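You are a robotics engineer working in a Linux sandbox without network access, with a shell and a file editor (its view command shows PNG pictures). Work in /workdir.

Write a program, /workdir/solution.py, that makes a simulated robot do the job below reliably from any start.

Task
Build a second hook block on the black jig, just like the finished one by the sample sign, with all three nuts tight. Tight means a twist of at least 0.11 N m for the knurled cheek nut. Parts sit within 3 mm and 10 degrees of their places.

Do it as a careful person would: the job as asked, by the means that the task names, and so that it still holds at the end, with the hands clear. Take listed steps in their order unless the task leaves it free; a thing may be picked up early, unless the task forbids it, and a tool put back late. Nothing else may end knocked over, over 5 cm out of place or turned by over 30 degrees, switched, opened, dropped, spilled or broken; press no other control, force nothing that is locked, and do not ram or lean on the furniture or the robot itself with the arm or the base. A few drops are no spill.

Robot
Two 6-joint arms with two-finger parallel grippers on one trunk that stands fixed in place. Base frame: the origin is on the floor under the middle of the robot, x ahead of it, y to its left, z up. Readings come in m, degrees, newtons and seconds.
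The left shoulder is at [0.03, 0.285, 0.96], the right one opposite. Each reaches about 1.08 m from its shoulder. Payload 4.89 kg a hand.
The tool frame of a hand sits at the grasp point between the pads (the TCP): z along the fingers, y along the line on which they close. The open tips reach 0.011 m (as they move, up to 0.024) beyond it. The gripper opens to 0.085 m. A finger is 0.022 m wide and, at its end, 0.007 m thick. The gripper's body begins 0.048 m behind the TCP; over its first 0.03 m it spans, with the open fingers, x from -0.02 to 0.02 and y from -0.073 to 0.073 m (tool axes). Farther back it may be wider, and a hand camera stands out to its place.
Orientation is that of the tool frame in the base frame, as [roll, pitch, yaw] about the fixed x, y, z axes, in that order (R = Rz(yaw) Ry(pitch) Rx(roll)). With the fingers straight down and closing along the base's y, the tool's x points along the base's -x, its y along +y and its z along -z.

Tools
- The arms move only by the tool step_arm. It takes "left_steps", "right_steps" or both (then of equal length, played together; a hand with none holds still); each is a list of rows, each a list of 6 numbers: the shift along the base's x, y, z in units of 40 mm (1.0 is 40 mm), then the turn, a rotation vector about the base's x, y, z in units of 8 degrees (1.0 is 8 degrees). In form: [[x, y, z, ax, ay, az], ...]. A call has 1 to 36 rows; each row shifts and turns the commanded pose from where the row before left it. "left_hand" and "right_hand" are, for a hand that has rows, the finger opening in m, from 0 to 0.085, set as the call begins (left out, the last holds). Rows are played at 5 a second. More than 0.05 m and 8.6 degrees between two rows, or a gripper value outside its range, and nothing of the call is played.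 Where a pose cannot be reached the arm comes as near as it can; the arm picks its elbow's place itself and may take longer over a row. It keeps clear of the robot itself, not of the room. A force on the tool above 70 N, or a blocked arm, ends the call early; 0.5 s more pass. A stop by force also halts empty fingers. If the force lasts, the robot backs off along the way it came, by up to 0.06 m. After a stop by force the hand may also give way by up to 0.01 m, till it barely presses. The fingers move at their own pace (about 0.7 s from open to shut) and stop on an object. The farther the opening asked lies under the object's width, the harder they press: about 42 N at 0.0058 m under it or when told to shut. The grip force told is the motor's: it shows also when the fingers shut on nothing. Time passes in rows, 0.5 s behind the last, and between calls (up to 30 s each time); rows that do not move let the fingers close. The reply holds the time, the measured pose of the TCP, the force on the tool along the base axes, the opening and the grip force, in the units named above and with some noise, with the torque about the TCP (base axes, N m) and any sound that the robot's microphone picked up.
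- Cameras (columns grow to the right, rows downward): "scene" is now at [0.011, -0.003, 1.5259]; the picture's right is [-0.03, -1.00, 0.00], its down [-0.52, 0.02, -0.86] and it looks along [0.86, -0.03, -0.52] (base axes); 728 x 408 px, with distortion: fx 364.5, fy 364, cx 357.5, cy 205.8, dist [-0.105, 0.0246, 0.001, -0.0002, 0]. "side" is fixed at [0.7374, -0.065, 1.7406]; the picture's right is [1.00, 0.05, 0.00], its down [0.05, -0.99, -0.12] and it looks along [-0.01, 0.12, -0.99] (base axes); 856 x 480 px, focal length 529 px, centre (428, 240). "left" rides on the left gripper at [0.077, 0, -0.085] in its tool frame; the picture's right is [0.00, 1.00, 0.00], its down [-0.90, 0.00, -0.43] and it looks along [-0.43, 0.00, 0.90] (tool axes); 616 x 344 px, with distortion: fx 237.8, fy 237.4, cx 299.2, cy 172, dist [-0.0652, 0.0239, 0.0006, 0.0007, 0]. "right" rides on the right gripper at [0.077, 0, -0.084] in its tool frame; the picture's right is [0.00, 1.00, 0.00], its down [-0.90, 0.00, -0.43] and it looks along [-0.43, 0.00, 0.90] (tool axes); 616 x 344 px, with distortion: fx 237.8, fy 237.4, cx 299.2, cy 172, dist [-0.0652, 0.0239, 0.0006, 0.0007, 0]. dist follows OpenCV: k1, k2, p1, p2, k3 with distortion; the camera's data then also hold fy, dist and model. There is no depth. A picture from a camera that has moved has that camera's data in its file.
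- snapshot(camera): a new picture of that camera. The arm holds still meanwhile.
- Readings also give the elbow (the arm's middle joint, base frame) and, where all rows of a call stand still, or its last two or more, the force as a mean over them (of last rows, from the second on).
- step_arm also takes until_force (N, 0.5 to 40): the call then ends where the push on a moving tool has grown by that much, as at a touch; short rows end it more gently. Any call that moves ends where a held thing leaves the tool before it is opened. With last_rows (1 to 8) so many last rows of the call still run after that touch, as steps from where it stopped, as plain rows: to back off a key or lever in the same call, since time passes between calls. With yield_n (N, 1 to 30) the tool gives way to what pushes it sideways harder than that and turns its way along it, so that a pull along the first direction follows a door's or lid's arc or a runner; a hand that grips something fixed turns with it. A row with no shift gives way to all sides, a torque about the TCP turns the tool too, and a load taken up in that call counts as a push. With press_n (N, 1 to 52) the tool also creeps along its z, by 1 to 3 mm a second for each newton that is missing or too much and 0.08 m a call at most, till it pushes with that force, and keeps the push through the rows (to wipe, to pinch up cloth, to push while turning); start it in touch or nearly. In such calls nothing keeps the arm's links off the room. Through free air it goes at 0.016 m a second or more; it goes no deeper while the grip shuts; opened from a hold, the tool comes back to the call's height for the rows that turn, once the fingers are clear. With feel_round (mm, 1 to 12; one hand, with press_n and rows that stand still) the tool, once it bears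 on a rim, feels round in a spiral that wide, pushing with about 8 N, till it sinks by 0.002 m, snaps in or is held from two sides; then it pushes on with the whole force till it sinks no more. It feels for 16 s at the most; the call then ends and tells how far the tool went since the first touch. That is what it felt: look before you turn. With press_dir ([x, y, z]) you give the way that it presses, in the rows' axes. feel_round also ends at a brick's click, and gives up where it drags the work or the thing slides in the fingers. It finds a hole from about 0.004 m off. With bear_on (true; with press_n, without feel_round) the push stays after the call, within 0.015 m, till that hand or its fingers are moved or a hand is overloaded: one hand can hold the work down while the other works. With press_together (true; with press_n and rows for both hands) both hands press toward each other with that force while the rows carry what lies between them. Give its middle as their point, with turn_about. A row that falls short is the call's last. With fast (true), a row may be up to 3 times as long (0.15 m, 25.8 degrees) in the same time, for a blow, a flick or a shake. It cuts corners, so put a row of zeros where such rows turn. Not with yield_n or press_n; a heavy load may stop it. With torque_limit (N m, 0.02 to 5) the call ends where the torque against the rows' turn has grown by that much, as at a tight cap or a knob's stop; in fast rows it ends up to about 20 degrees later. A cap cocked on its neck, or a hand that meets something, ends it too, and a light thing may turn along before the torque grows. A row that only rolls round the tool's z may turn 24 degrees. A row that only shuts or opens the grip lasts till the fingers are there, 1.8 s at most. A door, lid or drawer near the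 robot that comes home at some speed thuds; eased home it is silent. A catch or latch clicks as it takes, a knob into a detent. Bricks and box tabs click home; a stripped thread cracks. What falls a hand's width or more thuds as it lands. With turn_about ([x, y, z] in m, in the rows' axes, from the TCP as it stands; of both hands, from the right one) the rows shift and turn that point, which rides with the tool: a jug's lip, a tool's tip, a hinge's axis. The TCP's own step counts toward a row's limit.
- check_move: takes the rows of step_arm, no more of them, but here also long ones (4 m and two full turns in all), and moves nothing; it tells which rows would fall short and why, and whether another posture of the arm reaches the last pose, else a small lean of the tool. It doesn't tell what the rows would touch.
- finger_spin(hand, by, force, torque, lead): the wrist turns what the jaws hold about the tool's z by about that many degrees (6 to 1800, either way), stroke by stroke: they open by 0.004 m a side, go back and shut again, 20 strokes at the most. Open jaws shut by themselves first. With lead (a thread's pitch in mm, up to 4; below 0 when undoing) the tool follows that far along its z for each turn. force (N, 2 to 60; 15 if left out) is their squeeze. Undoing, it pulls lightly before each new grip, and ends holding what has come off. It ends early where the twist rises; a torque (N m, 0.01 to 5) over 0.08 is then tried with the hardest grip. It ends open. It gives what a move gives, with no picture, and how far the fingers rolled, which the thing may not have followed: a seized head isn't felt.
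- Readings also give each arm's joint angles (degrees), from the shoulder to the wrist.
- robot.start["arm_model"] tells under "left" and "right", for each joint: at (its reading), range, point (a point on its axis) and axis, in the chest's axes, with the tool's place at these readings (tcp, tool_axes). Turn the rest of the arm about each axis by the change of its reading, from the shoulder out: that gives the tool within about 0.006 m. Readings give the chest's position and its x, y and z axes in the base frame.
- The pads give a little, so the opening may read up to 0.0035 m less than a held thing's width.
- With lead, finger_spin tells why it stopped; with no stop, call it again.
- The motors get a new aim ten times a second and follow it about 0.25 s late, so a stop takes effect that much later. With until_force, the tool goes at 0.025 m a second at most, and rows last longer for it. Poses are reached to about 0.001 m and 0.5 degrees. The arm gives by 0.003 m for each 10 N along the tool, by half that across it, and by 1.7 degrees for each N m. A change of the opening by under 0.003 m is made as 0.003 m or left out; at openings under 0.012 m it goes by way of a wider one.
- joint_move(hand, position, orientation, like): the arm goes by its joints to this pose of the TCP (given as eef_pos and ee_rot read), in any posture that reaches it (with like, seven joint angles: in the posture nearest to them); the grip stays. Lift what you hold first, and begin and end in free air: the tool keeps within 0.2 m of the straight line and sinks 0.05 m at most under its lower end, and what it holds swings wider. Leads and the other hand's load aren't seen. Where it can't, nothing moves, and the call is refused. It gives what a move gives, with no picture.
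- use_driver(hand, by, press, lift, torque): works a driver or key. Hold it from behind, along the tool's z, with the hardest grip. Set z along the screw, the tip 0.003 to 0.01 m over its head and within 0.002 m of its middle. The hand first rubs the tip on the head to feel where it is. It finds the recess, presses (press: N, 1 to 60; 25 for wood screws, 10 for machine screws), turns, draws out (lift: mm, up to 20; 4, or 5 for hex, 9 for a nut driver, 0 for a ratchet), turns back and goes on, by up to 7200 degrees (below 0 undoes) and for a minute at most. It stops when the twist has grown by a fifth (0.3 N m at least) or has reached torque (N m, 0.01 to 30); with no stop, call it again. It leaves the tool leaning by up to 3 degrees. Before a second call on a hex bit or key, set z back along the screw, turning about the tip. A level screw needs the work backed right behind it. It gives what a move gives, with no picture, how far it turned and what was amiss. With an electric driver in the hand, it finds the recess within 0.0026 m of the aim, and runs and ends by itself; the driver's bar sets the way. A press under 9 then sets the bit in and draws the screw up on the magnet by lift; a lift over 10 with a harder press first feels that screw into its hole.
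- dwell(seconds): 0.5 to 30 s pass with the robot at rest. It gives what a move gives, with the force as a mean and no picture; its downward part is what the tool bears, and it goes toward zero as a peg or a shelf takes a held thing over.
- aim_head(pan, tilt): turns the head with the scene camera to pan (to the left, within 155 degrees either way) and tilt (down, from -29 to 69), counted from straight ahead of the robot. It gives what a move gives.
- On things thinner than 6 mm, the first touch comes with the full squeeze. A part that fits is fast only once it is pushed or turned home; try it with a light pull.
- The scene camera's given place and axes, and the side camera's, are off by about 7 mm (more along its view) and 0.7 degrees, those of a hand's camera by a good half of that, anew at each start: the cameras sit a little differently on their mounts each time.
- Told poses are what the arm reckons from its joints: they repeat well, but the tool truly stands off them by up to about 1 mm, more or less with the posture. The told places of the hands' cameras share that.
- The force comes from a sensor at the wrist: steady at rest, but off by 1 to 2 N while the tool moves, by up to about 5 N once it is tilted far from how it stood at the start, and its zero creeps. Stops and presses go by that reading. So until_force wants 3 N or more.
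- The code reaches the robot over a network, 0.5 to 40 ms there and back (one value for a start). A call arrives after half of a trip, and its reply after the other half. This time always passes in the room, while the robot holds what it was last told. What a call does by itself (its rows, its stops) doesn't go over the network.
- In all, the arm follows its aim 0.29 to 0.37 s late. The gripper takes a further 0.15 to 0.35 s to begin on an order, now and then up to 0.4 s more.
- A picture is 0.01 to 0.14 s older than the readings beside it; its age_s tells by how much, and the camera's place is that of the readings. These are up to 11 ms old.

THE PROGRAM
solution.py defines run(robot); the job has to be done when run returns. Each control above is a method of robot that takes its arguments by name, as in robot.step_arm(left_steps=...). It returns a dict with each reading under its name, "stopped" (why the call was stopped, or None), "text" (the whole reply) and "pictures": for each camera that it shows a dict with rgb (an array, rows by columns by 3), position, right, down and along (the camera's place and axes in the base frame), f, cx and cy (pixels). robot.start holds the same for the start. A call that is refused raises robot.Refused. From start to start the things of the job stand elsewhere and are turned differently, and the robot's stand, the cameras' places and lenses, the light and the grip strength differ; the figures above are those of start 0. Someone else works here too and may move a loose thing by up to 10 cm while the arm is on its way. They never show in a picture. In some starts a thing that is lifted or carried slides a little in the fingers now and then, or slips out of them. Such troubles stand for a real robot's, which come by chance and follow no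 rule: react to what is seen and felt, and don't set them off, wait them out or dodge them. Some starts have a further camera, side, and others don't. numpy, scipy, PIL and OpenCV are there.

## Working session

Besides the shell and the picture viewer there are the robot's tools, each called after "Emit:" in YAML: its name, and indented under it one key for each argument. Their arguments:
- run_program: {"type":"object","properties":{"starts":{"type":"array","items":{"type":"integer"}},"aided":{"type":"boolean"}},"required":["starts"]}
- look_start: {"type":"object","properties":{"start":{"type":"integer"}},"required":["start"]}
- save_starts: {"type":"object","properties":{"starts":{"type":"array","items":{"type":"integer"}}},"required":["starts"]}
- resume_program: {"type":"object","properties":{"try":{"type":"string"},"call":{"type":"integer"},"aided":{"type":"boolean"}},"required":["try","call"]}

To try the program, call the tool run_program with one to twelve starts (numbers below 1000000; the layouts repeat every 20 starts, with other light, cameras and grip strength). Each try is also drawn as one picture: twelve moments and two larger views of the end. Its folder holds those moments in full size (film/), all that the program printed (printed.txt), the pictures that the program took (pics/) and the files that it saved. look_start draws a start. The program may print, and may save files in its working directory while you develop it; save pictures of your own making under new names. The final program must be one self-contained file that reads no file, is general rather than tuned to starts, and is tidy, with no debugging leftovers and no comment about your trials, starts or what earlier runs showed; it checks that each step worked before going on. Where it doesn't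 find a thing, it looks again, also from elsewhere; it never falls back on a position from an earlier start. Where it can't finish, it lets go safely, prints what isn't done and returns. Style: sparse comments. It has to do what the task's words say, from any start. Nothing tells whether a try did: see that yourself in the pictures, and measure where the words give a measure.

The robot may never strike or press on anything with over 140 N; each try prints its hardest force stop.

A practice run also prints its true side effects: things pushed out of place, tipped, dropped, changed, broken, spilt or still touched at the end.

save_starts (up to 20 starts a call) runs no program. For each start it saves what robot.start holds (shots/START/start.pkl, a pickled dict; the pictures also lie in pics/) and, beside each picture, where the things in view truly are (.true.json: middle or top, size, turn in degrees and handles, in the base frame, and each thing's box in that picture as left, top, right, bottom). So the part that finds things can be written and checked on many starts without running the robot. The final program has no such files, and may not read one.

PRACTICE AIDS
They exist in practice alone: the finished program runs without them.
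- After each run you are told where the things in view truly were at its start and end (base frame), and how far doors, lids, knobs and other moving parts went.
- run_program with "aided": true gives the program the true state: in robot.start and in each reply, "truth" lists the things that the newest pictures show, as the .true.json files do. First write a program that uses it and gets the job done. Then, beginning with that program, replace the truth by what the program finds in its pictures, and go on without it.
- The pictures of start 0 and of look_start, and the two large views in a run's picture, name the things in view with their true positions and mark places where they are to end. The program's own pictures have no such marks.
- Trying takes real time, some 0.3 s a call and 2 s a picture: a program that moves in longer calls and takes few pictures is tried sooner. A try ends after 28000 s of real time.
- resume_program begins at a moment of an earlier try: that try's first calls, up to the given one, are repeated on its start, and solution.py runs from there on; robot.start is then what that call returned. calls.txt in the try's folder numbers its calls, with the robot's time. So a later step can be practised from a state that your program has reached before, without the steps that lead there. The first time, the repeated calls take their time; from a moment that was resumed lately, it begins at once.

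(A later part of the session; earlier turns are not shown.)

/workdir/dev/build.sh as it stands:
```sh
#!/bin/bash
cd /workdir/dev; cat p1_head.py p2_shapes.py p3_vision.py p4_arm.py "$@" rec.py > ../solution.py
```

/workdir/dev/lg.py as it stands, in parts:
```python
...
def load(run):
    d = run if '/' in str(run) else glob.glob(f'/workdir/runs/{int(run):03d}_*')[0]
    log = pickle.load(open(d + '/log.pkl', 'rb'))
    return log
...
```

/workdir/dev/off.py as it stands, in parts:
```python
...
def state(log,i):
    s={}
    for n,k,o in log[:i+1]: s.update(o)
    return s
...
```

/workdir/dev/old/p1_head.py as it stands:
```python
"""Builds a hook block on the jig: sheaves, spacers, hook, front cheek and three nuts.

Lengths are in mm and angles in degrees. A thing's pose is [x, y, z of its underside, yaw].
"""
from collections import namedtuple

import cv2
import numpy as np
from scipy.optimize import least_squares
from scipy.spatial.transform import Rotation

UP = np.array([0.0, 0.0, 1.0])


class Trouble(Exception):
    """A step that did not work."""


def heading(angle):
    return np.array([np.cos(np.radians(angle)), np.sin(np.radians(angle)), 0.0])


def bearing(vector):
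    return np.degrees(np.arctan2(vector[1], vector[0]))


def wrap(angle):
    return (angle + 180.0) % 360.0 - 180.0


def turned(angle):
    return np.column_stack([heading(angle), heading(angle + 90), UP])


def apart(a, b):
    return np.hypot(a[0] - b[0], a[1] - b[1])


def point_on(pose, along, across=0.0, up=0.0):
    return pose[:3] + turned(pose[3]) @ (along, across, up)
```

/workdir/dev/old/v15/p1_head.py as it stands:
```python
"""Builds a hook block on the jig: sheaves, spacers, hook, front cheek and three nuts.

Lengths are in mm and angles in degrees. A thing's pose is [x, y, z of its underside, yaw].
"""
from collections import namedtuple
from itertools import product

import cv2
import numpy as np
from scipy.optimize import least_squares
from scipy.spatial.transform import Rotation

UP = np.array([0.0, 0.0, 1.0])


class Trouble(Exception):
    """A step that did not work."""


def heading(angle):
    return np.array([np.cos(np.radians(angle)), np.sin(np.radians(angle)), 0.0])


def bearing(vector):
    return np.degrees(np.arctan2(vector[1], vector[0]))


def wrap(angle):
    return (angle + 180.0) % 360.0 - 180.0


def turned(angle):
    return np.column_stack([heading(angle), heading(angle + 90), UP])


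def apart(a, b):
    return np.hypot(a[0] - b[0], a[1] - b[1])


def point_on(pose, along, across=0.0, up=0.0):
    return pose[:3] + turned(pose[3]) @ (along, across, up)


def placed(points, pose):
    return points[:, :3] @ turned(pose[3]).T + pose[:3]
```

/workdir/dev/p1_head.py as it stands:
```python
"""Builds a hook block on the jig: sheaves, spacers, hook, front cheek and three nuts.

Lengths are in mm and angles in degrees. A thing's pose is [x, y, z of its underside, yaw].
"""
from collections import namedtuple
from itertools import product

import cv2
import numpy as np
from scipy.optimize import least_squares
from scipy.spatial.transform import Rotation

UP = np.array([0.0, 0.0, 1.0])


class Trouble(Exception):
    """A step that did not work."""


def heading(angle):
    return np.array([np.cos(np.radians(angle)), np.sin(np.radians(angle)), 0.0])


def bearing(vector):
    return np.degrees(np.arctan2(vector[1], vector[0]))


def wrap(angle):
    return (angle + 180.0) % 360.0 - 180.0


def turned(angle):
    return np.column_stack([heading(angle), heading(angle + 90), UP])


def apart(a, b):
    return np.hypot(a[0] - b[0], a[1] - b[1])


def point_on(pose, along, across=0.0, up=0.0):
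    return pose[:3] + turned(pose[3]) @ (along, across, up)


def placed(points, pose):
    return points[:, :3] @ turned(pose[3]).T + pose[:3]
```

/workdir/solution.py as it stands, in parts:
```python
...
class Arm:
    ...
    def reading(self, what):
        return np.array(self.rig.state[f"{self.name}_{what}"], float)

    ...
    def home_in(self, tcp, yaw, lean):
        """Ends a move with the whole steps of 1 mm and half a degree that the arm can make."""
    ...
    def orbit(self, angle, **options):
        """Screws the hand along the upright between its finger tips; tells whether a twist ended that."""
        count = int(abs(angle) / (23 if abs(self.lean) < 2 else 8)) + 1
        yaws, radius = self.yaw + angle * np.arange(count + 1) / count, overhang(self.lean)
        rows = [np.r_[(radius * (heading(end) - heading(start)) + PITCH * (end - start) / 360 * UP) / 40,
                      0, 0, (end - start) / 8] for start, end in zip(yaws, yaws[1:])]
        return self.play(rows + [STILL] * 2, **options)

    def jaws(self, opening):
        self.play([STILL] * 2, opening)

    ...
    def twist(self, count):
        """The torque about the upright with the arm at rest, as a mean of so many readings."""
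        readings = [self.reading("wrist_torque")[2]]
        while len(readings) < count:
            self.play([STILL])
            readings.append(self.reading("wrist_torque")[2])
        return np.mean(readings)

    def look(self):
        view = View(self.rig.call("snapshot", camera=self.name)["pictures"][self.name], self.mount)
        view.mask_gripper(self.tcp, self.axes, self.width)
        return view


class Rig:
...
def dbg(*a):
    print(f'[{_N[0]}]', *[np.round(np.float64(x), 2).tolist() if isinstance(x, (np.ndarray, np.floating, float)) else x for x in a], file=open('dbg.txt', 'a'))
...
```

```bash
cd /workdir; for s in 40 42 44 47 58; do echo "== $s"; grep -E "=== stroke|snug|limit|tight |zero after|stroke 2[0-9]{3}" runs/016_start$s/dbg.txt | sed -E 's/, /,/g; s/\[(-?[0-9.]+,-?[0-9.]+,-?[0-9.]+)\] \[[0-9.,-]+\]$/F\1/' | cut -c1-230 | head -24; done
```

```text
== 40
[219] === stroke middle nut right 0 354.72 34.72
[263] stroke 2072.54 19.5 43.7 [-0.4,-0.6,0.3] -0.02 [-0.52,-0.25,26.97]
[279] snug [0.15,0.05,0.05,0.05,0.15,0.95,1.0,1.35,1.4,1.35,2.8] F-3.8,-1.1,0.4
[282] zero after -0.03
[284] tight middle nut 0.28 2163.96 [-0.18,1.03,-0.0] 0.74
[302] === stroke hook end nut right 0 351.25 31.25
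[328] limit -317.55 F0.0,1.3,0.4
[335] stroke 2387.55 19.5 43.7 [-0.1,0.0,0.4] -0.01 [-0.02,0.22,26.67]
[337] snug 2.48 F-3.0,-0.9,-0.1
[340] zero after -0.02
[342] tight hook end nut 0.25 2399.11 [-1.81,0.35,-0.01] 0.93
[364] === stroke wide end nut right 5 277.56 133.56
[437] stroke 2017.56 20.0 43.3 [-1.0,-0.2,2.8] -0.03 [-0.55,-0.64,28.07]
[445] stroke 2072.0 19.5 43.7 [-0.6,-0.7,0.7] -0.02 [-0.75,-0.34,27.77]
[457] snug [0.23,0.13,-0.28,0.23,0.03,0.23,0.23,0.32,0.23,0.32,0.23,0.23] F-1.5,2.4,1.1
[464] stroke 2215.99 20.0 44.2 [-0.6,-0.9,-0.4] -0.03 [-0.35,0.26,27.97]
[475] snug [0.23,0.13,-0.28,0.23,0.03,0.23,0.23,0.32,0.23,0.32,0.23,0.23,0.28,0.28,0.08,0.68,0.68,0.98,1.23,1.62] F-0.4,-0.9,0.4
[478] zero after -0.03
[480] tight wide end nut 0.16 2279.6 [0.1,0.57,-0.01] 0.74
== 42
[192] === stroke middle nut left 0 314.07 -5.93
[233] stroke 2071.91 19.8 32.6 [-0.1,0.4,0.0] 0.04 [0.01,-0.47,26.25]
[249] snug [0.02,0.02,-0.08,0.02,-0.08,0.62,0.98,1.23,1.23,1.17,1.72] F-0.4,0.3,0.5
[252] zero after 0.01
[254] tight middle nut 0.17 2163.68 [-0.94,-0.08,-0.0] 0.65
[307] === stroke hook end nut right 0 355.1 35.1
[343] stroke 2071.97 19.8 32.5 [1.7,0.0,0.1] 0.01 [-0.27,-0.28,25.97]
[397] snug [0.3,0.4,0.5,0.4,0.4,0.4,0.3,0.6,0.4,0.6,0.4,0.5,0.6,0.7,0.5,0.7,0.7,0.8,0.7,0.9,0.85,0.85,0.9,0.95,1.0,0.9,0.95,0.8,0.85,1.05,1.1,1.3,1.25,1.05,0.8,0.9,0.9,0.9] F-1.0,0.6,0.5
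[400] zero after 0.0
[402] tight hook end nut 0.13 2256.06 [0.41,-0.09,-0.0] 0.64
[420] === stroke wide end nut left 0 316.92 -3.08
[457] stroke 2071.94 20.1 25.4 [-0.2,0.3,0.1] -0.02 [0.03,0.1,26.15]
[476] snug [0.25,0.55,0.35,0.45,0.15,0.25,0.65,0.45,0.55,0.55,0.45,0.55,0.65,1.05,1.15,1.55] F-0.2,-0.1,-0.2
[479] zero after 0.01
[481] tight wide end nut 0.16 2151.76 [-1.05,0.15,0.0] 0.63
== 44
[196] === stroke middle nut left 0 311.75 -8.25
[233] stroke 2071.92 20.0 18.7 [-0.4,-0.3,0.0] 0.0 [0.03,-0.24,26.78]
[258] snug [0.2,0.2,0.3,0.1,0.2,0.8,0.7,0.9,0.8,1.05,1.1,1.0,1.25,0.8,0.9,1.1,1.25,1.55] F-0.5,-0.8,-0.4
[261] zero after 0.02
[263] tight middle nut 0.16 2191.56 [-0.13,0.67,0.0] 0.48
[282] === stroke hook end nut right 0 356.73 36.73
[320] stroke 2072.44 20.0 18.5 [0.2,1.1,-0.2] 0.01 [0.24,-0.25,26.89]
[346] snug [0.2,0.2,0.4,0.4,0.4,0.7,0.9,0.8,0.9,0.8,0.8,0.6,0.4,0.5,0.8,0.8,0.5,0.6,0.6,0.6,0.9,0.7,0.6,0.6,0.4] F0.1,1.5,-0.2
[349] zero after 0.01
[350] !!! TROUBLE the hook end nut does not get tight [646.1,-104.4,845.4] 28.0
[353] === stroke hook end nut right 0 356.67 36.67
[361] stroke 2220.37 20.0 18.8 [0.1,2.0,0.3] 0.01 [-0.44,0.18,25.69]
[386] snug [0.52,0.32,0.62,0.82,0.73,0.62,0.62,0.52,0.73,0.92,0.82,0.73,0.73,0.62,0.62,0.92,0.82,0.82,0.82,0.82,1.03,0.73] F-0.8,1.9,-0.1
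[389] zero after 0.0
[390] !!! TROUBLE the hook end nut does not get tight [645.4,-104.8,846.1] 28.0
[393] === stroke hook end nut right 0 356.78 36.78
[401] stroke 2316.04 19.6 18.5 [-0.1,1.9,0.3] 0.02 [-0.0,-0.06,26.79]
[420] snug [0.9,0.8,0.8,0.6,0.6,0.7,0.7,0.6,0.7,0.7,0.8,0.9,1.0,0.8,0.8,0.6,0.7,0.8,0.9] F0.3,1.5,-0.6
[423] zero after 0.02
[424] !!! TROUBLE the hook end nut does not get tight [644.8,-103.5,845.5] 28.8
[427] === stroke hook end nut right 0 356.79 36.79
[435] stroke 2399.82 20.0 19.0 [0.5,1.4,-0.1] 0.03 [0.08,0.23,25.69]
[454] snug [0.9,0.9,0.7,0.6,0.5,0.6,0.8,0.7,0.8,0.6,0.6,0.6,0.9,0.8,0.8,0.7,0.5,0.5,0.7] F0.3,2.0,-0.2
[457] zero after 0.02
== 47
[187] === stroke middle nut left 0 325.48 5.48
[225] stroke 2072.13 19.9 20.3 [-0.2,-0.4,0.7] 0.01 [0.32,0.26,25.88]
[274] snug [0.18,0.18,-0.03,-0.03,0.18,0.08,0.28,0.18,0.08,0.08,0.08,-0.03,0.28,0.18,0.18,0.08,0.78,0.98,1.23,1.18,1.18,1.08,0.92,0.78,0.58,0.58,0.98,1.08,1.02,0.78,0.98,1.08,1.38,1.03,0.98,0.68] F-0.3,-0.5,0.2
[277] zero after 0.01
[279] tight middle nut 0.14 2352.2 [-0.48,-0.55,0.0] 0.82
[298] === stroke hook end nut left 0 321.66 1.66
[342] stroke 2072.24 19.9 20.7 [-2.4,-3.6,0.8] 0.02 [-0.44,-0.01,26.58]
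[376] snug [0.22,0.12,0.22,0.32,0.42,0.22,0.32,0.62,0.42,0.42,0.62,0.32,0.52,0.82,0.52,0.82,0.62,0.72,0.82,0.78,0.82,0.62,0.82,0.32,0.52,0.62,0.72,0.72,0.62,0.82,0.72,0.72] F0.6,-3.8,0.6
[379] zero after 0.0
[380] !!! TROUBLE the hook end nut does not get tight [680.1,74.9,846.2] 27.9
[383] === stroke hook end nut left 0 321.72 1.72
[391] stroke 2240.1 19.9 20.8 [0.5,-0.5,1.1] 0.03 [-0.44,0.11,26.08]
[416] snug [0.62,0.52,0.73,0.82,0.62,0.52,0.73,0.92,0.92,0.82,0.73,0.52,0.43,0.62,0.73,0.82,0.82,0.82,0.88,0.83,0.82,0.92] F1.1,-1.1,1.0
[419] zero after 0.03
[420] !!! TROUBLE the hook end nut does not get tight [680.1,74.1,845.9] 27.9
[423] === stroke hook end nut left 0 321.69 1.69
[431] stroke 2336.12 19.6 20.0 [0.8,-1.0,1.1] 0.04 [0.01,-0.06,26.38]
[456] snug [0.75,0.45,0.25,0.75,0.65,0.95,0.25,0.55,0.75,0.85,0.95,0.85,0.65,0.35,0.65,0.75,0.75,0.75,0.65,0.65,0.75,0.75,1.05,0.85] F0.8,-1.1,1.1
[459] zero after 0.02
[460] !!! TROUBLE the hook end nut does not get tight [680.3,73.5,846.6] 27.9
[463] === stroke hook end nut left 0 321.69 1.69
[471] stroke 2439.91 19.6 20.7 [0.7,-0.9,1.3] 0.04 [-0.11,0.06,26.58]
[501] snug [0.8,0.7,0.6,0.6,0.6,0.9,0.8,0.6,0.8,0.8,0.8,1.1,0.8,0.8,0.4,0.4,0.6,0.9,0.9,0.6,0.7,0.6,1.05,0.9] F1.0,-0.6,1.3
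[504] zero after 0.04
== 58
[233] === stroke middle nut right 0 353.99 33.99
[275] stroke 2071.89 20.2 26.7 [0.0,0.3,0.7] 0.02 [-0.2,0.15,26.19]
[292] snug [0.05,-0.15,0.05,0.05,0.05,0.55,0.35,0.65,0.85,1.05,1.2,1.35,1.65] F-0.6,1.0,0.3
[295] zero after 0.01
[297] tight middle nut 0.16 2171.58 [-1.3,0.71,0.01] 0.74
[315] === stroke hook end nut right 0 351.87 31.87
[343] limit -317.27 F-0.8,-0.4,1.2
[349] stroke 2387.27 19.4 27.0 [-0.1,0.6,-0.1] 0.01 [-0.13,0.32,26.99]
[360] snug [0.9,1.05,0.7,0.6,1.35,1.25,1.55] F-1.3,-3.2,1.2
[363] zero after 0.02
[365] tight hook end nut 0.16 2423.14 [-2.01,0.79,0.0] 0.96
[387] === stroke wide end nut right 0 355.59 35.59
[424] stroke 2072.01 19.4 26.5 [0.0,0.5,-0.1] 0.01 [-0.06,0.08,26.49]
[451] snug [-0.12,-0.12,-0.22,-0.22,-0.12,-0.12,0.08,-0.03,-0.12,0.18,-0.03,-0.03,0.18,0.28,0.18,0.38,0.88,0.92,0.98,0.78,0.58,1.27,1.72] F-0.4,0.7,0.6
[454] zero after 0.03
[456] tight wide end nut 0.17 2299.7 [-0.59,-0.23,-0.0] 0.77
```

```bash
cd /workdir; for s in 40 42 43 44 47 53 58; do echo "== $s"; grep -E "=== plan .*nut|found nut|limit|\] stroke|sunk [3-7]\." runs/016_start$s/dbg.txt | awk '/=== plan/{printf "\n%s %s %s turn %s |", $4,$5,$(NF-3),$NF; next} /found nut/{printf " at %s%s |", $5,$6; next} /sunk/{printf " sunk %s |",$3; next} /limit/{printf " LIMIT %s", $3; next} {if ($3<2075) printf " %d", $3}'; echo; done
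```

```text
== 40
 sunk 7.3 |
middle nut right turn 0.0 | at [769.14,-206.53, | sunk 5.7 | 0 320 640 960 1281 1601 1921 2072
hook end right turn 0.0 | at [759.7,-283.5, | sunk 4.6 | 0 320 640 960 1280 1600 LIMIT -317.55
wide end right turn -45.0 | at [875.17,-189.78, | sunk 5.9 | 0 144 287 431 575 719 863 1008 1152 1296 1440 1585 1729 1873 2017 2072
== 42

middle nut left turn 0.0 | at [549.55,-62.77, | sunk 5.3 | 0 320 640 960 1280 1600 1920 2071
hook end right turn 0.0 | at [645.9,-15.74, |
hook end right turn 0.0 | at [644.36,-17.25, | sunk 4.5 | 0 320 640 960 1280 1600 1921 2071
wide end right turn -30.0 | at [675.75,-151.3, | sunk 5.2 | 0 320 641 961 1281 1601 1921 2071
== 43

middle nut right turn 0.0 | at [531.82,-143.78, | sunk 5.7 | 0 319 640 960 1281 1601 1921 2071
hook end right turn 0.0 | at [446.85,-258.82, | sunk 4.6 | 0 319 640 960 1280 1600 LIMIT -317.28
wide end right turn 30.0 | at [569.03,-199.02, |
wide end right turn -15.0 | at [628.13,-188.25, | sunk 5.4 | 0 319 640 960 1280 1600 1921 2072
== 44

middle nut left turn 0.0 | at [540.26,-59.72, | sunk 5.3 | 0 320 639 960 1280 1600 1920 2071
hook end right turn 0.0 | at [392.39,-208.5, | sunk 4.8 | 0 320 640 960 1280 1601 1921 2072
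== 47

middle nut left turn 0.0 | at [637.82,151.55, | sunk 5.7 | 0 320 640 960 1281 1601 1921 2072
hook end right turn 0.0 | at [589.71,77.73, | sunk 4.6 | 0 320 640 960 1281 1600 1921 2072
wide end left turn 15.0 | at [408.07,-30.61, | sunk 5.4 | 0 320 640 960 1280 1600 1921 2072
== 53

middle nut left turn 0.0 | at [683.64,117.9, | sunk 5.5 | 0 320 639 959 1280 1600 1920 2072
hook end left turn 0.0 | at [750.81,-50.23, | sunk 4.6 | 0 320 640 960 1280 1600 1921 2072
wide end left turn 15.0 | at [688.85,-175.07, | sunk 5.4 | 0 320 640 960 1280 1600 1920 2072
== 58

middle nut right turn 0.0 | at [573.05,-168.95, | sunk 5.5 | 0 320 640 960 1280 1600 1921 2071
hook end right turn 0.0 | at [579.82,-113.29, | sunk 4.8 | 0 319 640 960 1279 1600 LIMIT -317.27
wide end right turn 0.0 | at [638.03,-15.17, | sunk 5.3 | 0 320 640 960 1281 1601 1921 2072
```

```bash
cd /workdir; python3 - <<'E'
import sys; sys.path.insert(0,'dev')
from off import *
for st,lo,hi in ((44,282,324),(58,315,346),(44,196,236)):
    log=load(f'runs/016_start{st}'); print('start',st)
    for i in range(lo,hi):
        n,k,o=log[i]
        if n!='step_arm': continue
        a='left' if 'left_steps' in k else 'right'
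        if 'torque_limit' in k or k.get(a+'_hand',1)<0.015:
            print(i,'turn' if 'torque_limit' in k else 'shut',np.round(1000*np.array(o[a+'_eef_pos']),1),o[a+'_wrist_force'],o[a+'_wrist_torque'],o[a+'_width'])
E
```

```text
start 44
287 shut [ 645.8 -104.5  828.5] [0.5, 1.4, 0.3] [-0.2, 0.05, 0.02] 0.02
288 turn [ 646.1 -104.2  827.7] [0.0, 1.0, 2.7] [-0.17, 0.01, 0.03] 0.02
291 shut [ 646.  -104.1  828. ] [0.5, 1.1, -0.5] [-0.18, 0.06, 0.01] 0.0196
292 turn [ 646.1 -104.2  827.3] [0.7, 0.9, -0.5] [-0.18, 0.06, 0.01] 0.0196
295 shut [ 646.1 -104.1  828.3] [0.5, 1.2, 0.1] [-0.2, 0.09, 0.01] 0.0196
296 turn [ 646.4 -103.9  827.6] [0.3, 1.6, 2.4] [-0.21, 0.11, 0.02] 0.0196
299 shut [ 646.1 -104.1  828.4] [0.5, 1.4, -0.4] [-0.18, 0.07, -0.01] 0.02
300 turn [ 646.1 -104.2  827.7] [0.7, 1.2, 2.8] [-0.22, 0.12, 0.02] 0.0196
303 shut [ 645.9 -104.3  828.4] [0.4, 1.2, -0.2] [-0.17, 0.06, 0.0] 0.02
304 turn [ 645.9 -104.3  827.6] [0.7, 1.4, 3.2] [-0.16, 0.1, 0.03] 0.02
307 shut [ 645.7 -104.3  828.3] [0.6, 1.4, -0.1] [-0.22, 0.07, 0.0] 0.02
308 turn [ 646.  -104.4  827.5] [0.6, 1.2, 2.4] [-0.17, 0.08, 0.03] 0.02
312 shut [ 646.  -104.3  828. ] [0.7, 1.3, 0.1] [-0.19, 0.12, 0.0] 0.0196
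313 turn [ 645.4 -104.8  827.6] [-1.2, 1.3, -0.3] [-0.2, -0.05, 0.04] 0.0196
320 shut [ 646.  -104.7  828.6] [0.2, 1.1, -0.2] [-0.16, 0.07, 0.0] 0.02
start 58
321 shut [ 752.2 -137.9  829.1] [-2.0, -1.4, 1.1] [-0.14, -0.1, 0.01] 0.0194
322 turn [ 753.1 -138.1  828.1] [-0.7, -0.4, 2.7] [-0.14, -0.11, 0.0] 0.0194
326 shut [ 751.8 -138.   828.9] [-1.1, -0.2, 1.2] [-0.09, -0.07, -0.01] 0.0194
327 turn [ 752.2 -138.2  828.1] [-1.3, -2.5, 4.1] [-0.04, -0.09, 0.01] 0.0194
330 shut [ 751.8 -138.2  828.9] [-2.4, -0.9, 0.9] [-0.19, -0.17, 0.0] 0.0202
331 turn [ 752.2 -138.4  828. ] [-1.4, -0.4, 3.0] [-0.02, -0.17, 0.03] 0.0202
334 shut [ 752.4 -138.2  828.6] [-1.4, 0.2, 0.4] [-0.04, -0.2, 0.0] 0.0202
335 turn [ 752.3 -137.8  827.7] [-1.2, -0.2, 1.7] [-0.1, -0.17, -0.01] 0.0202
338 shut [ 752.5 -138.1  828.4] [-1.0, 0.1, 0.1] [-0.02, -0.14, 0.02] 0.0202
339 turn [ 752.2 -137.6  827.8] [-0.8, -0.1, 0.1] [-0.02, -0.07, 0.02] 0.0202
342 shut [ 752.2 -138.   828.9] [-0.7, 0.1, 0.5] [-0.01, -0.12, -0.01] 0.0194
343 turn [ 752.  -138.1  828.2] [-0.8, -0.4, 1.2] [0.05, -0.19, -0.12] 0.0194
start 44
201 shut [683.1 -66.5 827.3] [0.2, -0.6, 0.6] [0.12, 0.01, 0.02] 0.02
202 turn [683.1 -66.3 826.4] [0.2, -1.0, 3.1] [0.11, 0.05, 0.0] 0.02
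206 shut [683.  -66.4 827.7] [0.1, -0.2, 0.0] [0.05, -0.03, 0.0] 0.02
207 turn [683.3 -66.5 827.1] [0.3, 0.1, -0.2] [0.0, 0.04, 0.01] 0.02
210 shut [683.3 -66.5 827.7] [0.3, -0.9, 0.1] [0.12, 0.02, 0.01] 0.02
211 turn [683.1 -66.6 827.2] [-0.3, -0.7, 2.3] [0.17, -0.04, 0.02] 0.02
214 shut [683.3 -66.2 828.3] [0.1, -0.3, 0.1] [0.07, 0.01, 0.0] 0.0196
215 turn [683.3 -66.3 827.6] [0.2, -1.0, 2.8] [0.12, -0.01, 0.01] 0.0196
218 shut [683.5 -66.4 828. ] [-0.1, -0.6, -0.2] [0.08, -0.04, 0.0] 0.02
219 turn [683.6 -66.3 827.4] [0.5, -0.5, 2.6] [0.1, 0.08, 0.02] 0.0196
222 shut [683.1 -66.5 828.1] [0.0, -0.3, 0.5] [0.06, -0.01, -0.01] 0.02
223 turn [682.8 -66.5 827.5] [-0.5, -0.4, 2.6] [0.1, -0.03, 0.01] 0.02
226 shut [682.9 -66.6 828.3] [0.1, -0.5, 0.4] [0.1, -0.02, 0.02] 0.02
227 turn [682.8 -66.6 828. ] [-0.6, -0.8, 0.2] [0.15, -0.07, -0.01] 0.02
233 shut [683.  -66.7 828.2] [-0.4, -0.3, 0.0] [0.04, -0.07, -0.01] 0.02
```

```bash
cd /workdir; python3 - <<'E'
import sys; sys.path.insert(0,'dev')
from off import *
import collections
log=load('runs/016_start44'); print(log[308][2]['text'][:900]); print(list(log[308][2]))
for st in (40,42,43,44,47,53,58):
    log=load(f'runs/016_start{st}'); c=collections.Counter()
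    for i,(n,k,o) in enumerate(log[1:],1):
        for key in o:
            if key not in log[1][2] and key!='pictures': c[key+':'+str(o[key])[:60]]+=1
    print(st,dict(c))
log=load('runs/016_start42')
for i in range(307,400):
    n,k,o=log[i]
    if n=='step_arm' and (i<345 and 'torque_limit' in k or i>=343 and i%3==0): print(i,np.round(1000*np.array(o['right_eef_pos']),1),o['right_ee_rot'][2],o['right_wrist_force'],o['right_wrist_torque'],o['right_width'],o['right_grip_force'])
E
```

```text
time: 594.5
left_eef_pos: [0.4293, 0.3798, 1.0201]
left_ee_rot: [-179.9, -0.2, -179.9]
left_wrist_force: [-0.7, -1.6, 0.6]
left_mean force: [-0.79, -1.53, 0.46]
left_wrist_torque: [0.25, -0.14, 0.0]
left_width: 0.028
left_grip_force: 0.1
left_joint angles: [-14.9, -18.0, 0.0, 123.0, 104.9, 90.0, -14.9]
left_elbow: [-0.065, 0.3789, 1.3641]
right_eef_pos: [0.646, -0.1044, 0.8275]
right_ee_rot: [179.8, -0.1, 36.3]
right_wrist_force: [0.6, 1.2, 2.4]
right_mean force: [0.64, 1.33, 2.53]
right_wrist_torque: [-0.17, 0.08, 0.03]
right_width: 0.02
right_grip_force: 18.8
right_joint angles: [16.8, 34.7, 0.0, 93.1, 127.9, 90.2, 160.4]
right_elbow: [0.2899, -0.3442, 1.309]
right joints allow a turn about the tool's z of: [10.0, -330.0]
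chest position: [0.0, -0.0001, 0.96]
chest axes: [[1.0, 0.0, 0.0001], [0.0, 1.0, 0.0], [-0.0001, 0.0, 1.0]]
head pan, tilt: [2.1, 50.9]
['stopped', 'text', 'time', 'left_eef_pos', 'left_ee_rot', 'left_wrist_force', 'left_mean force', 'left_wrist_torque', 'left_width', 'left_grip_force', 'left_joint angles', 'left_elbow', 'right_eef_pos', 'right_ee_rot', 'right_wrist_force', 'right_mean force', 'right_wrist_torque', 'right_width', 'right_grip_force', 'right_joint angles', 'right_elbow', "right joints allow a turn about the tool's z of", 'chest position', 'chest axes', 'head pan, tilt', 'pictures']
40 {"left joints allow a turn about the tool's z of:[190.0, -150.0]": 5, 'taken:': 87, "left joints allow a turn about the tool's z of:[170.0, -170.0]": 27, "left joints allow a turn about the tool's z of:[100.0, -240.0]": 3, "left joints allow a turn about the tool's z of:[240.0, -100.0]": 3, "left joints allow a turn about the tool's z of:[160.0, -190.0]": 3, "left joints allow a turn about the tool's z of:[180.0, -170.0]": 1, "left joints allow a turn about the tool's z of:[180.0, -160.0]": 1, 'stopped in row 10 (left hand):the force on the tool changed by as much as was asked; the c': 1, 'stopped in row 11 (right hand):the force on the tool changed by as much as was asked; the c': 3, 'stopped in row 13 (left hand):the force on the tool changed by as much as was asked; the c': 1, "left joints allow a turn about the tool's z of:[160.0, -180.0]": 8, 'stopped in row 15 (left hand):the force on the tool changed by as much as was asked; the c': 1, "left joints allow a turn about the tool's z of:[150.0, -190.0]": 7, 'stopped in row 10 (right hand):the force on the tool changed by as much as was asked; the c': 3, 'stopped in row 14 (right hand):the force on the tool changed by as much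 as was asked; the c': 1, 'stopped in row 13 (right hand):the force on the tool changed by as much as was asked; the c': 1, 'stopped in row 15 (right hand):the force on the tool changed by as much as was asked; the c': 1, 'stopped in row 17 (right hand):the force on the tool changed by as much as was asked; the c': 1, 'stopped in row 9 (right hand):the force on the tool changed by as much as was asked; the c': 2, 'stopped in row 8 (right hand):the force on the tool changed by as much as was asked; the c': 2, 'stopped in row 12 (right hand):the force on the tool changed by as much as was asked; the c': 1, 'stopped in row 16 (right hand):the torque grew by the amount asked; the commanded pose is n': 1, 'stopped in row 7 (right hand):the force on the tool changed by as much as was asked; the c': 1}
42 {"left joints allow a turn about the tool's z of:[190.0, -150.0]": 8, 'taken:': 85, "left joints allow a turn about the tool's z of:[170.0, -170.0]": 45, "left joints allow a turn about the tool's z of:[100.0, -240.0]": 1, "left joints allow a turn about the tool's z of:[240.0, -100.0]": 10, "left joints allow a turn about the tool's z of:[160.0, -190.0]": 6, "left joints allow a turn about the tool's z of:[140.0, -200.0]": 1, "left joints allow a turn about the tool's z of:[140.0, -210.0]": 1, "left joints allow a turn about the tool's z of:[130.0, -210.0]": 1, 'stopped in row 11 (left hand):the force on the tool changed by as much as was asked; the c': 3, 'stopped in row 10 (right hand):the force on the tool changed by as much as was asked; the c': 3, 'stopped in row 13 (left hand):the force on the tool changed by as much as was asked; the c': 1, 'stopped in row 15 (left hand):the force on the tool changed by as much as was asked; the c': 1, "left joints allow a turn about the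 tool's z of:[210.0, -130.0]": 9, "left joints allow a turn about the tool's z of:[200.0, -150.0]": 1, "left joints allow a turn about the tool's z of:[200.0, -140.0]": 7, 'stopped in row 21 (left hand):the force on the tool changed by as much as was asked; the c': 1, "left joints allow a turn about the tool's z of:[180.0, -160.0]": 18, 'stopped in row 9 (left hand):the force on the tool changed by as much as was asked; the c': 3, "left joints allow a turn about the tool's z of:[90.0, -250.0]": 1, "left joints allow a turn about the tool's z of:[90.0, -260.0]": 5, "left joints allow a turn about the tool's z of:[180.0, -170.0]": 1, "left joints allow a turn about the tool's z of:[250.0, -90.0]": 16, 'stopped in row 15 (right hand):the force on the tool changed by as much as was asked; the c': 1, 'stopped in row 17 (right hand):the force on the tool changed by as much as was asked; the c': 1, "left joints allow a turn about the tool's z of:[330.0, -10.0]": 45, "left joints allow a turn about the tool's z of:[10.0, -330.0]": 24, "left joints allow a turn about the tool's z of:[320.0, -20.0]": 2, "left joints allow a turn about the tool's z of:[310.0, -30.0]": 1, "left joints allow a turn about the tool's z of:[300.0, -50.0]": 1, "left joints allow a turn about the tool's z of:[280.0, -60.0]": 3, "left joints allow a turn about the tool's z of:[270.0, -70.0]": 3, "left joints allow a turn about the tool's z of:[260.0, -80.0]": 4, "left joints allow a turn about the tool's z of:[260.0, -90.0]": 2, "left joints allow a turn about the tool's z of:[250.0, -100.0]": 2, 'stopped in row 7 (right hand):the held thing left the tool; the commanded pose is now the ': 1, "left joints allow a turn about the tool's z of:[160.0, -180.0]": 2, 'stopped in row 12 (right hand):the force on the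 tool changed by as much as was asked; the c': 1, 'stopped in row 9 (right hand):the force on the tool changed by as much as was asked; the c': 2, "left joints allow a turn about the tool's z of:[310.0, -40.0]": 1, "left joints allow a turn about the tool's z of:[300.0, -40.0]": 2, "left joints allow a turn about the tool's z of:[290.0, -50.0]": 2, "left joints allow a turn about the tool's z of:[290.0, -60.0]": 1, "left joints allow a turn about the tool's z of:[270.0, -80.0]": 1}
43 {"left joints allow a turn about the tool's z of:[190.0, -150.0]": 1, 'taken:': 89, "left joints allow a turn about the tool's z of:[170.0, -170.0]": 31, "left joints allow a turn about the tool's z of:[100.0, -240.0]": 1, "left joints allow a turn about the tool's z of:[240.0, -100.0]": 2, "left joints allow a turn about the tool's z of:[160.0, -190.0]": 5, "left joints allow a turn about the tool's z of:[150.0, -190.0]": 1, "left joints allow a turn about the tool's z of:[140.0, -200.0]": 1, "left joints allow a turn about the tool's z of:[140.0, -210.0]": 1, 'stopped in row 11 (left hand):the force on the tool changed by as much as was asked; the c': 2, 'stopped in row 10 (right hand):the force on the tool changed by as much as was asked; the c': 3, 'stopped in row 12 (right hand):the force on the tool changed by as much as was asked; the c': 1, 'stopped in row 14 (left hand):the force on the tool changed by as much as was asked; the c': 1, "left joints allow a turn about the tool's z of:[220.0, -130.0]": 1, "left joints allow a turn about the tool's z of:[220.0, -120.0]": 7, "left joints allow a turn about the tool's z of:[160.0, -180.0]": 10, 'stopped in row 9 (right hand):the force on the tool changed by as much as was asked; the c': 3, 'stopped in row 17 (right hand):the force on the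 tool changed by as much as was asked; the c': 2, 'stopped in row 10 (left hand):the force on the tool changed by as much as was asked; the c': 1, "left joints allow a turn about the tool's z of:[250.0, -90.0]": 6, 'stopped in row 13 (left hand):the force on the tool changed by as much as was asked; the c': 1, 'stopped in row 14 (right hand):the force on the tool changed by as much as was asked; the c': 1, 'stopped in row 11 (right hand):the force on the tool changed by as much as was asked; the c': 3, 'stopped in row 16 (right hand):the torque grew by the amount asked; the commanded pose is n': 1, 'stopped in row 16 (right hand):the held thing left the tool; the commanded pose is now the ': 1, 'stopped in row 7 (right hand):the force on the tool changed by as much as was asked; the c': 1}
44 {"left joints allow a turn about the tool's z of:[190.0, -150.0]": 1, 'taken:': 79, "left joints allow a turn about the tool's z of:[170.0, -170.0]": 38, "left joints allow a turn about the tool's z of:[100.0, -240.0]": 1, "left joints allow a turn about the tool's z of:[240.0, -100.0]": 6, "left joints allow a turn about the tool's z of:[160.0, -190.0]": 5, "left joints allow a turn about the tool's z of:[150.0, -200.0]": 1, "left joints allow a turn about the tool's z of:[140.0, -200.0]": 1, "left joints allow a turn about the tool's z of:[130.0, -210.0]": 1, 'stopped in row 10 (left hand):the force on the tool changed by as much as was asked; the c': 1, 'stopped in row 9 (right hand):the force on the tool changed by as much as was asked; the c': 2, 'stopped in row 13 (left hand):the force on the tool changed by as much as was asked; the c': 2, "left joints allow a turn about the tool's z of:[200.0, -150.0]": 7, 'stopped in row 14 (left hand):the force on the tool changed by as much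 as was asked; the c': 1, "left joints allow a turn about the tool's z of:[210.0, -130.0]": 14, 'stopped in row 10 (right hand):the force on the tool changed by as much as was asked; the c': 2, 'stopped in row 21 (right hand):the force on the tool changed by as much as was asked; the c': 1, "left joints allow a turn about the tool's z of:[230.0, -110.0]": 8, "left joints allow a turn about the tool's z of:[240.0, -110.0]": 9, 'stopped in row 8 (left hand):the force on the tool changed by as much as was asked; the c': 2, "left joints allow a turn about the tool's z of:[220.0, -120.0]": 4, 'stopped in row 17 (left hand):the force on the tool changed by as much as was asked; the c': 1, "left joints allow a turn about the tool's z of:[180.0, -160.0]": 9, 'stopped in row 9 (left hand):the force on the tool changed by as much as was asked; the c': 1, "left joints allow a turn about the tool's z of:[250.0, -90.0]": 6, 'stopped in row 13 (right hand):the force on the tool changed by as much as was asked; the c': 1, 'stopped in row 17 (right hand):the force on the tool changed by as much as was asked; the c': 1, "left joints allow a turn about the tool's z of:[180.0, -170.0]": 3, 'stopped in row 11 (left hand):the force on the tool changed by as much as was asked; the c': 1, "left joints allow a turn about the tool's z of:[330.0, -10.0]": 21, "left joints allow a turn about the tool's z of:[10.0, -330.0]": 12, "left joints allow a turn about the tool's z of:[320.0, -20.0]": 1, "left joints allow a turn about the tool's z of:[310.0, -40.0]": 1, "left joints allow a turn about the tool's z of:[300.0, -50.0]": 1, "left joints allow a turn about the tool's z of:[280.0, -60.0]": 1, "left joints allow a turn about the tool's z of:[270.0, -70.0]": 1, "left joints allow a turn about the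 tool's z of:[260.0, -80.0]": 1, "left joints allow a turn about the tool's z of:[260.0, -90.0]": 1, "left joints allow a turn about the tool's z of:[250.0, -100.0]": 1, "left joints allow a turn about the tool's z of:[230.0, -120.0]": 1, "left joints allow a turn about the tool's z of:[220.0, -130.0]": 2}
47 {"left joints allow a turn about the tool's z of:[190.0, -150.0]": 12, 'taken:': 96, "left joints allow a turn about the tool's z of:[170.0, -170.0]": 51, "left joints allow a turn about the tool's z of:[100.0, -240.0]": 4, "left joints allow a turn about the tool's z of:[240.0, -100.0]": 14, "left joints allow a turn about the tool's z of:[160.0, -190.0]": 5, "left joints allow a turn about the tool's z of:[150.0, -190.0]": 10, "left joints allow a turn about the tool's z of:[140.0, -200.0]": 2, "left joints allow a turn about the tool's z of:[130.0, -210.0]": 1, "left joints allow a turn about the tool's z of:[140.0, -210.0]": 1, "left joints allow a turn about the tool's z of:[130.0, -220.0]": 2, "left joints allow a turn about the tool's z of:[120.0, -220.0]": 5, 'stopped in row 10 (left hand):the force on the tool changed by as much as was asked; the c': 1, 'stopped in row 11 (right hand):the force on the tool changed by as much as was asked; the c': 1, "left joints allow a turn about the tool's z of:[160.0, -180.0]": 16, 'stopped in row 11 (left hand):the force on the tool changed by as much as was asked; the c': 2, "left joints allow a turn about the tool's z of:[180.0, -160.0]": 34, "left joints allow a turn about the tool's z of:[180.0, -170.0]": 9, 'stopped in row 14 (left hand):the force on the tool changed by as much as was asked; the c': 2, "left joints allow a turn about the tool's z of:[200.0, -140.0]": 12, 'stopped in row 21 (left hand):the force on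 the tool changed by as much as was asked; the c': 2, 'stopped in row 9 (left hand):the force on the tool changed by as much as was asked; the c': 6, "left joints allow a turn about the tool's z of:[190.0, -160.0]": 4, "left joints allow a turn about the tool's z of:[250.0, -90.0]": 13, "left joints allow a turn about the tool's z of:[260.0, -90.0]": 9, 'stopped in row 17 (left hand):the force on the tool changed by as much as was asked; the c': 2, "left joints allow a turn about the tool's z of:[230.0, -110.0]": 20, 'stopped in row 13 (left hand):the force on the tool changed by as much as was asked; the c': 1, "left joints allow a turn about the tool's z of:[220.0, -120.0]": 9, "left joints allow a turn about the tool's z of:[230.0, -120.0]": 20, "left joints allow a turn about the tool's z of:[330.0, -10.0]": 103, "left joints allow a turn about the tool's z of:[10.0, -330.0]": 36, "left joints allow a turn about the tool's z of:[320.0, -20.0]": 10, "left joints allow a turn about the tool's z of:[310.0, -40.0]": 8, "left joints allow a turn about the tool's z of:[300.0, -50.0]": 9, "left joints allow a turn about the tool's z of:[280.0, -60.0]": 15, "left joints allow a turn about the tool's z of:[270.0, -70.0]": 11, "left joints allow a turn about the tool's z of:[260.0, -80.0]": 15, "left joints allow a turn about the tool's z of:[250.0, -100.0]": 20, "left joints allow a turn about the tool's z of:[210.0, -130.0]": 5, "left joints allow a turn about the tool's z of:[120.0, -230.0]": 2, "left joints allow a turn about the tool's z of:[110.0, -230.0]": 2, "left joints allow a turn about the tool's z of:[110.0, -240.0]": 2, "left joints allow a turn about the tool's z of:[100.0, -250.0]": 1, "left joints allow a turn about the tool's z of:[90.0, -250.0]": 1, "left joints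 allow a turn about the tool's z of:[90.0, -260.0]": 2, "left joints allow a turn about the tool's z of:[80.0, -260.0]": 4, "left joints allow a turn about the tool's z of:[80.0, -270.0]": 1, "left joints allow a turn about the tool's z of:[70.0, -270.0]": 2, "left joints allow a turn about the tool's z of:[70.0, -280.0]": 2, "left joints allow a turn about the tool's z of:[60.0, -280.0]": 4, "left joints allow a turn about the tool's z of:[60.0, -290.0]": 1, "left joints allow a turn about the tool's z of:[50.0, -290.0]": 5, 'stopped in row 10 (right hand):the force on the tool changed by as much as was asked; the c': 1, 'stopped in row 12 (right hand):the force on the tool changed by as much as was asked; the c': 1, "left joints allow a turn about the tool's z of:[270.0, -80.0]": 8, "left joints allow a turn about the tool's z of:[240.0, -110.0]": 9, "left joints allow a turn about the tool's z of:[220.0, -130.0]": 3, "left joints allow a turn about the tool's z of:[210.0, -140.0]": 3, "left joints allow a turn about the tool's z of:[200.0, -150.0]": 1, "left joints allow a turn about the tool's z of:[170.0, -180.0]": 1, "left joints allow a turn about the tool's z of:[320.0, -30.0]": 7, "left joints allow a turn about the tool's z of:[310.0, -30.0]": 6, "left joints allow a turn about the tool's z of:[300.0, -40.0]": 11, "left joints allow a turn about the tool's z of:[290.0, -50.0]": 6, "left joints allow a turn about the tool's z of:[290.0, -60.0]": 5, "left joints allow a turn about the tool's z of:[280.0, -70.0]": 8, "left joints allow a turn about the tool's z of:[150.0, -200.0]": 1}
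53 {"left joints allow a turn about the tool's z of:[190.0, -150.0]": 17, 'taken:': 93, "left joints allow a turn about the tool's z of:[170.0, -170.0]": 54, "left joints allow a turn about the tool's z of:[100.0, -240.0]": 10, "left joints allow a turn about the tool's z of:[240.0, -100.0]": 20, "left joints allow a turn about the tool's z of:[160.0, -190.0]": 4, "left joints allow a turn about the tool's z of:[180.0, -160.0]": 34, "left joints allow a turn about the tool's z of:[170.0, -180.0]": 14, "left joints allow a turn about the tool's z of:[160.0, -180.0]": 7, 'stopped in row 11 (left hand):the force on the tool changed by as much as was asked; the c': 1, 'stopped in row 12 (right hand):the force on the tool changed by as much as was asked; the c': 1, "left joints allow a turn about the tool's z of:[180.0, -170.0]": 16, 'stopped in row 13 (left hand):the force on the tool changed by as much as was asked; the c': 2, 'stopped in row 12 (left hand):the force on the tool changed by as much as was asked; the c': 2, "left joints allow a turn about the tool's z of:[130.0, -210.0]": 2, "left joints allow a turn about the tool's z of:[130.0, -220.0]": 6, 'stopped in row 21 (left hand):the force on the tool changed by as much as was asked; the c': 2, 'stopped in row 9 (left hand):the force on the tool changed by as much as was asked; the c': 2, "left joints allow a turn about the tool's z of:[190.0, -160.0]": 2, "left joints allow a turn about the tool's z of:[140.0, -200.0]": 1, "left joints allow a turn about the tool's z of:[140.0, -210.0]": 5, "left joints allow a turn about the tool's z of:[120.0, -220.0]": 6, 'stopped in row 17 (left hand):the force on the tool changed by as much as was asked; the c': 2, "left joints allow a turn about the tool's z of:[230.0, -110.0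]": 10, 'stopped in row 8 (left hand):the force on the tool changed by as much as was asked; the c': 2, "left joints allow a turn about the tool's z of:[100.0, -250.0]": 14, 'stopped in row 14 (left hand):the force on the tool changed by as much as was asked; the c': 1, 'stopped in row 10 (left hand):the force on the tool changed by as much as was asked; the c': 4, "left joints allow a turn about the tool's z of:[330.0, -10.0]": 92, "left joints allow a turn about the tool's z of:[10.0, -330.0]": 36, "left joints allow a turn about the tool's z of:[320.0, -20.0]": 8, "left joints allow a turn about the tool's z of:[310.0, -30.0]": 9, "left joints allow a turn about the tool's z of:[300.0, -50.0]": 5, "left joints allow a turn about the tool's z of:[280.0, -60.0]": 17, "left joints allow a turn about the tool's z of:[270.0, -70.0]": 10, "left joints allow a turn about the tool's z of:[260.0, -80.0]": 13, "left joints allow a turn about the tool's z of:[260.0, -90.0]": 8, "left joints allow a turn about the tool's z of:[250.0, -90.0]": 20, "left joints allow a turn about the tool's z of:[240.0, -110.0]": 2, "left joints allow a turn about the tool's z of:[220.0, -120.0]": 6, "left joints allow a turn about the tool's z of:[220.0, -130.0]": 3, "left joints allow a turn about the tool's z of:[210.0, -130.0]": 4, "left joints allow a turn about the tool's z of:[200.0, -140.0]": 8, "left joints allow a turn about the tool's z of:[200.0, -150.0]": 3, 'stopped in row 6 (left hand):the force on the tool changed by as much as was asked; the c': 1, "left joints allow a turn about the tool's z of:[320.0, -30.0]": 5, "left joints allow a turn about the tool's z of:[310.0, -40.0]": 6, "left joints allow a turn about the tool's z of:[300.0, -40.0]": 10, "left joints allow a turn about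 the tool's z of:[290.0, -50.0]": 7, "left joints allow a turn about the tool's z of:[270.0, -80.0]": 4, "left joints allow a turn about the tool's z of:[250.0, -100.0]": 10, "left joints allow a turn about the tool's z of:[230.0, -120.0]": 7, "left joints allow a turn about the tool's z of:[210.0, -140.0]": 3, "left joints allow a turn about the tool's z of:[290.0, -60.0]": 4, "left joints allow a turn about the tool's z of:[280.0, -70.0]": 4}
58 {"left joints allow a turn about the tool's z of:[190.0, -150.0]": 1, 'taken:': 87, "left joints allow a turn about the tool's z of:[170.0, -170.0]": 16, "left joints allow a turn about the tool's z of:[100.0, -240.0]": 1, "left joints allow a turn about the tool's z of:[240.0, -100.0]": 2, "left joints allow a turn about the tool's z of:[160.0, -190.0]": 13, "left joints allow a turn about the tool's z of:[150.0, -200.0]": 1, "left joints allow a turn about the tool's z of:[140.0, -200.0]": 1, "left joints allow a turn about the tool's z of:[130.0, -210.0]": 1, 'stopped in row 9 (left hand):the force on the tool changed by as much as was asked; the c': 1, 'stopped in row 10 (right hand):the force on the tool changed by as much as was asked; the c': 2, "left joints allow a turn about the tool's z of:[160.0, -180.0]": 15, 'stopped in row 13 (left hand):the force on the tool changed by as much as was asked; the c': 3, "left joints allow a turn about the tool's z of:[150.0, -190.0]": 7, 'stopped in row 15 (left hand):the force on the tool changed by as much as was asked; the c': 1, 'stopped in row 15 (right hand):the force on the tool changed by as much as was asked; the c': 1, 'stopped in row 8 (right hand):the force on the tool changed by as much as was asked; the c': 1, 'stopped in row 21 (right hand):the force on the tool changed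 by as much as was asked; the c': 1, 'stopped in row 9 (right hand):the force on the tool changed by as much as was asked; the c': 5, 'stopped in row 17 (right hand):the force on the tool changed by as much as was asked; the c': 2, 'stopped in row 10 (left hand):the force on the tool changed by as much as was asked; the c': 1, "left joints allow a turn about the tool's z of:[250.0, -90.0]": 5, 'stopped in row 14 (right hand):the force on the tool changed by as much as was asked; the c': 1, 'stopped in row 12 (right hand):the force on the tool changed by as much as was asked; the c': 1, 'stopped in row 15 (right hand):the torque grew by the amount asked; the commanded pose is n': 1, 'stopped in row 7 (right hand):the force on the tool changed by as much as was asked; the c': 1}
313 [ 714.1 -105.1  827.5] 34.6 [-1.6, -1.7, 3.8] [-0.01, -0.17, 0.04] 0.0198 33.1
317 [ 714.4 -105.   826.9] 35.1 [-1.2, 0.2, -0.2] [0.02, -0.19, 0.01] 0.0201 32.9
321 [ 714.2 -105.   827.1] 34.8 [-1.7, 0.5, 2.3] [-0.04, -0.14, 0.03] 0.0201 32.3
325 [ 714.5 -105.3  827.2] 35.0 [-1.6, -0.3, 2.4] [0.06, -0.14, 0.02] 0.0201 33.0
329 [ 714.4 -105.3  826.9] 35.1 [-1.5, 0.3, 2.7] [-0.02, -0.11, 0.04] 0.0198 32.3
333 [ 714.3 -105.1  827. ] 34.7 [-1.4, 0.5, 2.8] [-0.06, -0.11, 0.02] 0.0201 23.1
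337 [ 714.6 -104.8  827.1] -155.6 [-0.5, -0.6, 0.2] [0.05, -0.16, 0.02] 0.0201 29.2
345 [ 714.5 -105.2  827.5] -29.0 [-0.2, -0.5, 0.1] [0.06, -0.06, 0.05] 0.0198 32.6
348 [ 714.4 -105.3  827.5] -48.9 [-0.5, -0.2, -0.1] [0.01, -0.1, 0.05] 0.0198 33.1
351 [ 714.4 -105.3  827.5] -68.8 [-0.9, -0.1, -0.1] [0.0, -0.13, 0.07] 0.0198 32.8
354 [ 714.3 -105.3  827.4] -80.9 [-1.1, 0.3, 0.0] [-0.04, -0.15, 0.05] 0.0198 32.7
357 [ 714.4 -105.4  827.7] -92.8 [-0.8, 0.2, -0.5] [-0.01, -0.12, 0.08] 0.0198 33.7
360 [ 714.4 -105.3  827.7] -104.8 [-0.7, 0.1, 0.0] [0.0, -0.1, 0.08] 0.0198 32.7
363 [ 714.3 -105.3  827.7] -116.7 [-1.1, 0.0, 0.3] [0.0, -0.17, 0.1] 0.0198 32.6
366 [ 714.3 -105.2  827.7] -124.8 [-0.5, 0.2, 0.0] [0.0, -0.08, 0.12] 0.0198 32.8
369 [ 714.3 -105.2  827.7] -128.9 [-1.0, 0.0, -0.1] [0.0, -0.17, 0.08] 0.0198 32.8
372 [ 714.3 -105.2  827.6] -136.9 [-0.7, 0.5, 0.2] [-0.05, -0.13, 0.14] 0.0201 32.9
375 [ 714.3 -105.2  827.6] -141.1 [-1.2, 0.3, -0.4] [-0.04, -0.2, 0.08] 0.0201 32.5
378 [ 714.2 -105.1  827.6] -149.0 [-0.9, 0.0, 0.3] [0.03, -0.16, 0.11] 0.0201 33.1
381 [ 714.2 -105.1  827.6] -152.9 [-0.8, 0.0, 0.0] [0.02, -0.16, 0.08] 0.0198 32.4
384 [ 714.2 -105.1  827.6] -160.9 [-0.5, -0.3, 0.2] [0.04, -0.09, 0.15] 0.0198 32.1
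387 [ 714.2 -105.1  827.6] -165.0 [-0.5, 0.2, 0.0] [-0.01, -0.1, 0.11] 0.0198 32.8
390 [ 714.2 -105.   827.6] -172.9 [-1.2, 0.3, -0.4] [-0.03, -0.18, 0.14] 0.0201 32.8
393 [ 714.1 -105.2  827.5] -177.0 [-1.3, -0.3, 0.1] [-0.05, -0.18, 0.06] 0.0201 32.0
396 [ 714.1 -105.1  827.5] 171.1 [-1.7, 0.4, 1.0] [-0.04, -0.19, 0.12] 0.0198 32.7
399 [ 714.1 -105.1  827.5] 171.0 [-1.0, 0.5, 0.2] [-0.05, -0.16, 0.0] 0.0289 0.0
```

```bash
cd /workdir/dev; cat > ex5.py <<'E'
def run(robot):
    rig = Rig(robot); arm = rig.right
    def show(tag, look=True):
        t = arm.twist(2); f = arm.reading('wrist_force'); n = ''
        if look:
            arm.look()
            n = [(x['name'][:5], x['centre'][2], x['yaw'], x.get('tilt')) for x in rig.state['truth'] if x['name'] in ('knurled cheek nut', 'front cheek') and np.hypot(x['centre'][0]-.645, x['centre'][1]+.104) < (0.02 if 'nut' in x['name'] else 0.1)]
        dbg(tag, arm.tcp, round(arm.yaw, 1), arm.width, f, round(t, 3), n)
    tcp = np.array([645.9, -104.3, 828.3]); first = 356.7
    show('begin')
    for stroke in range(2):
        arm.jaws(28); arm.orbit(first - arm.yaw); arm.home_in(tcp, first, 0); show('open', False)
        arm.jaws(12); show('shut')
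        for k in range(16):
            arm.orbit(-20); show('step')
    arm.jaws(28)
E
./build.sh ex5.py; cp ../runs/016_start44/solution.py /tmp/sol016.py
```

```text
(no output)
```

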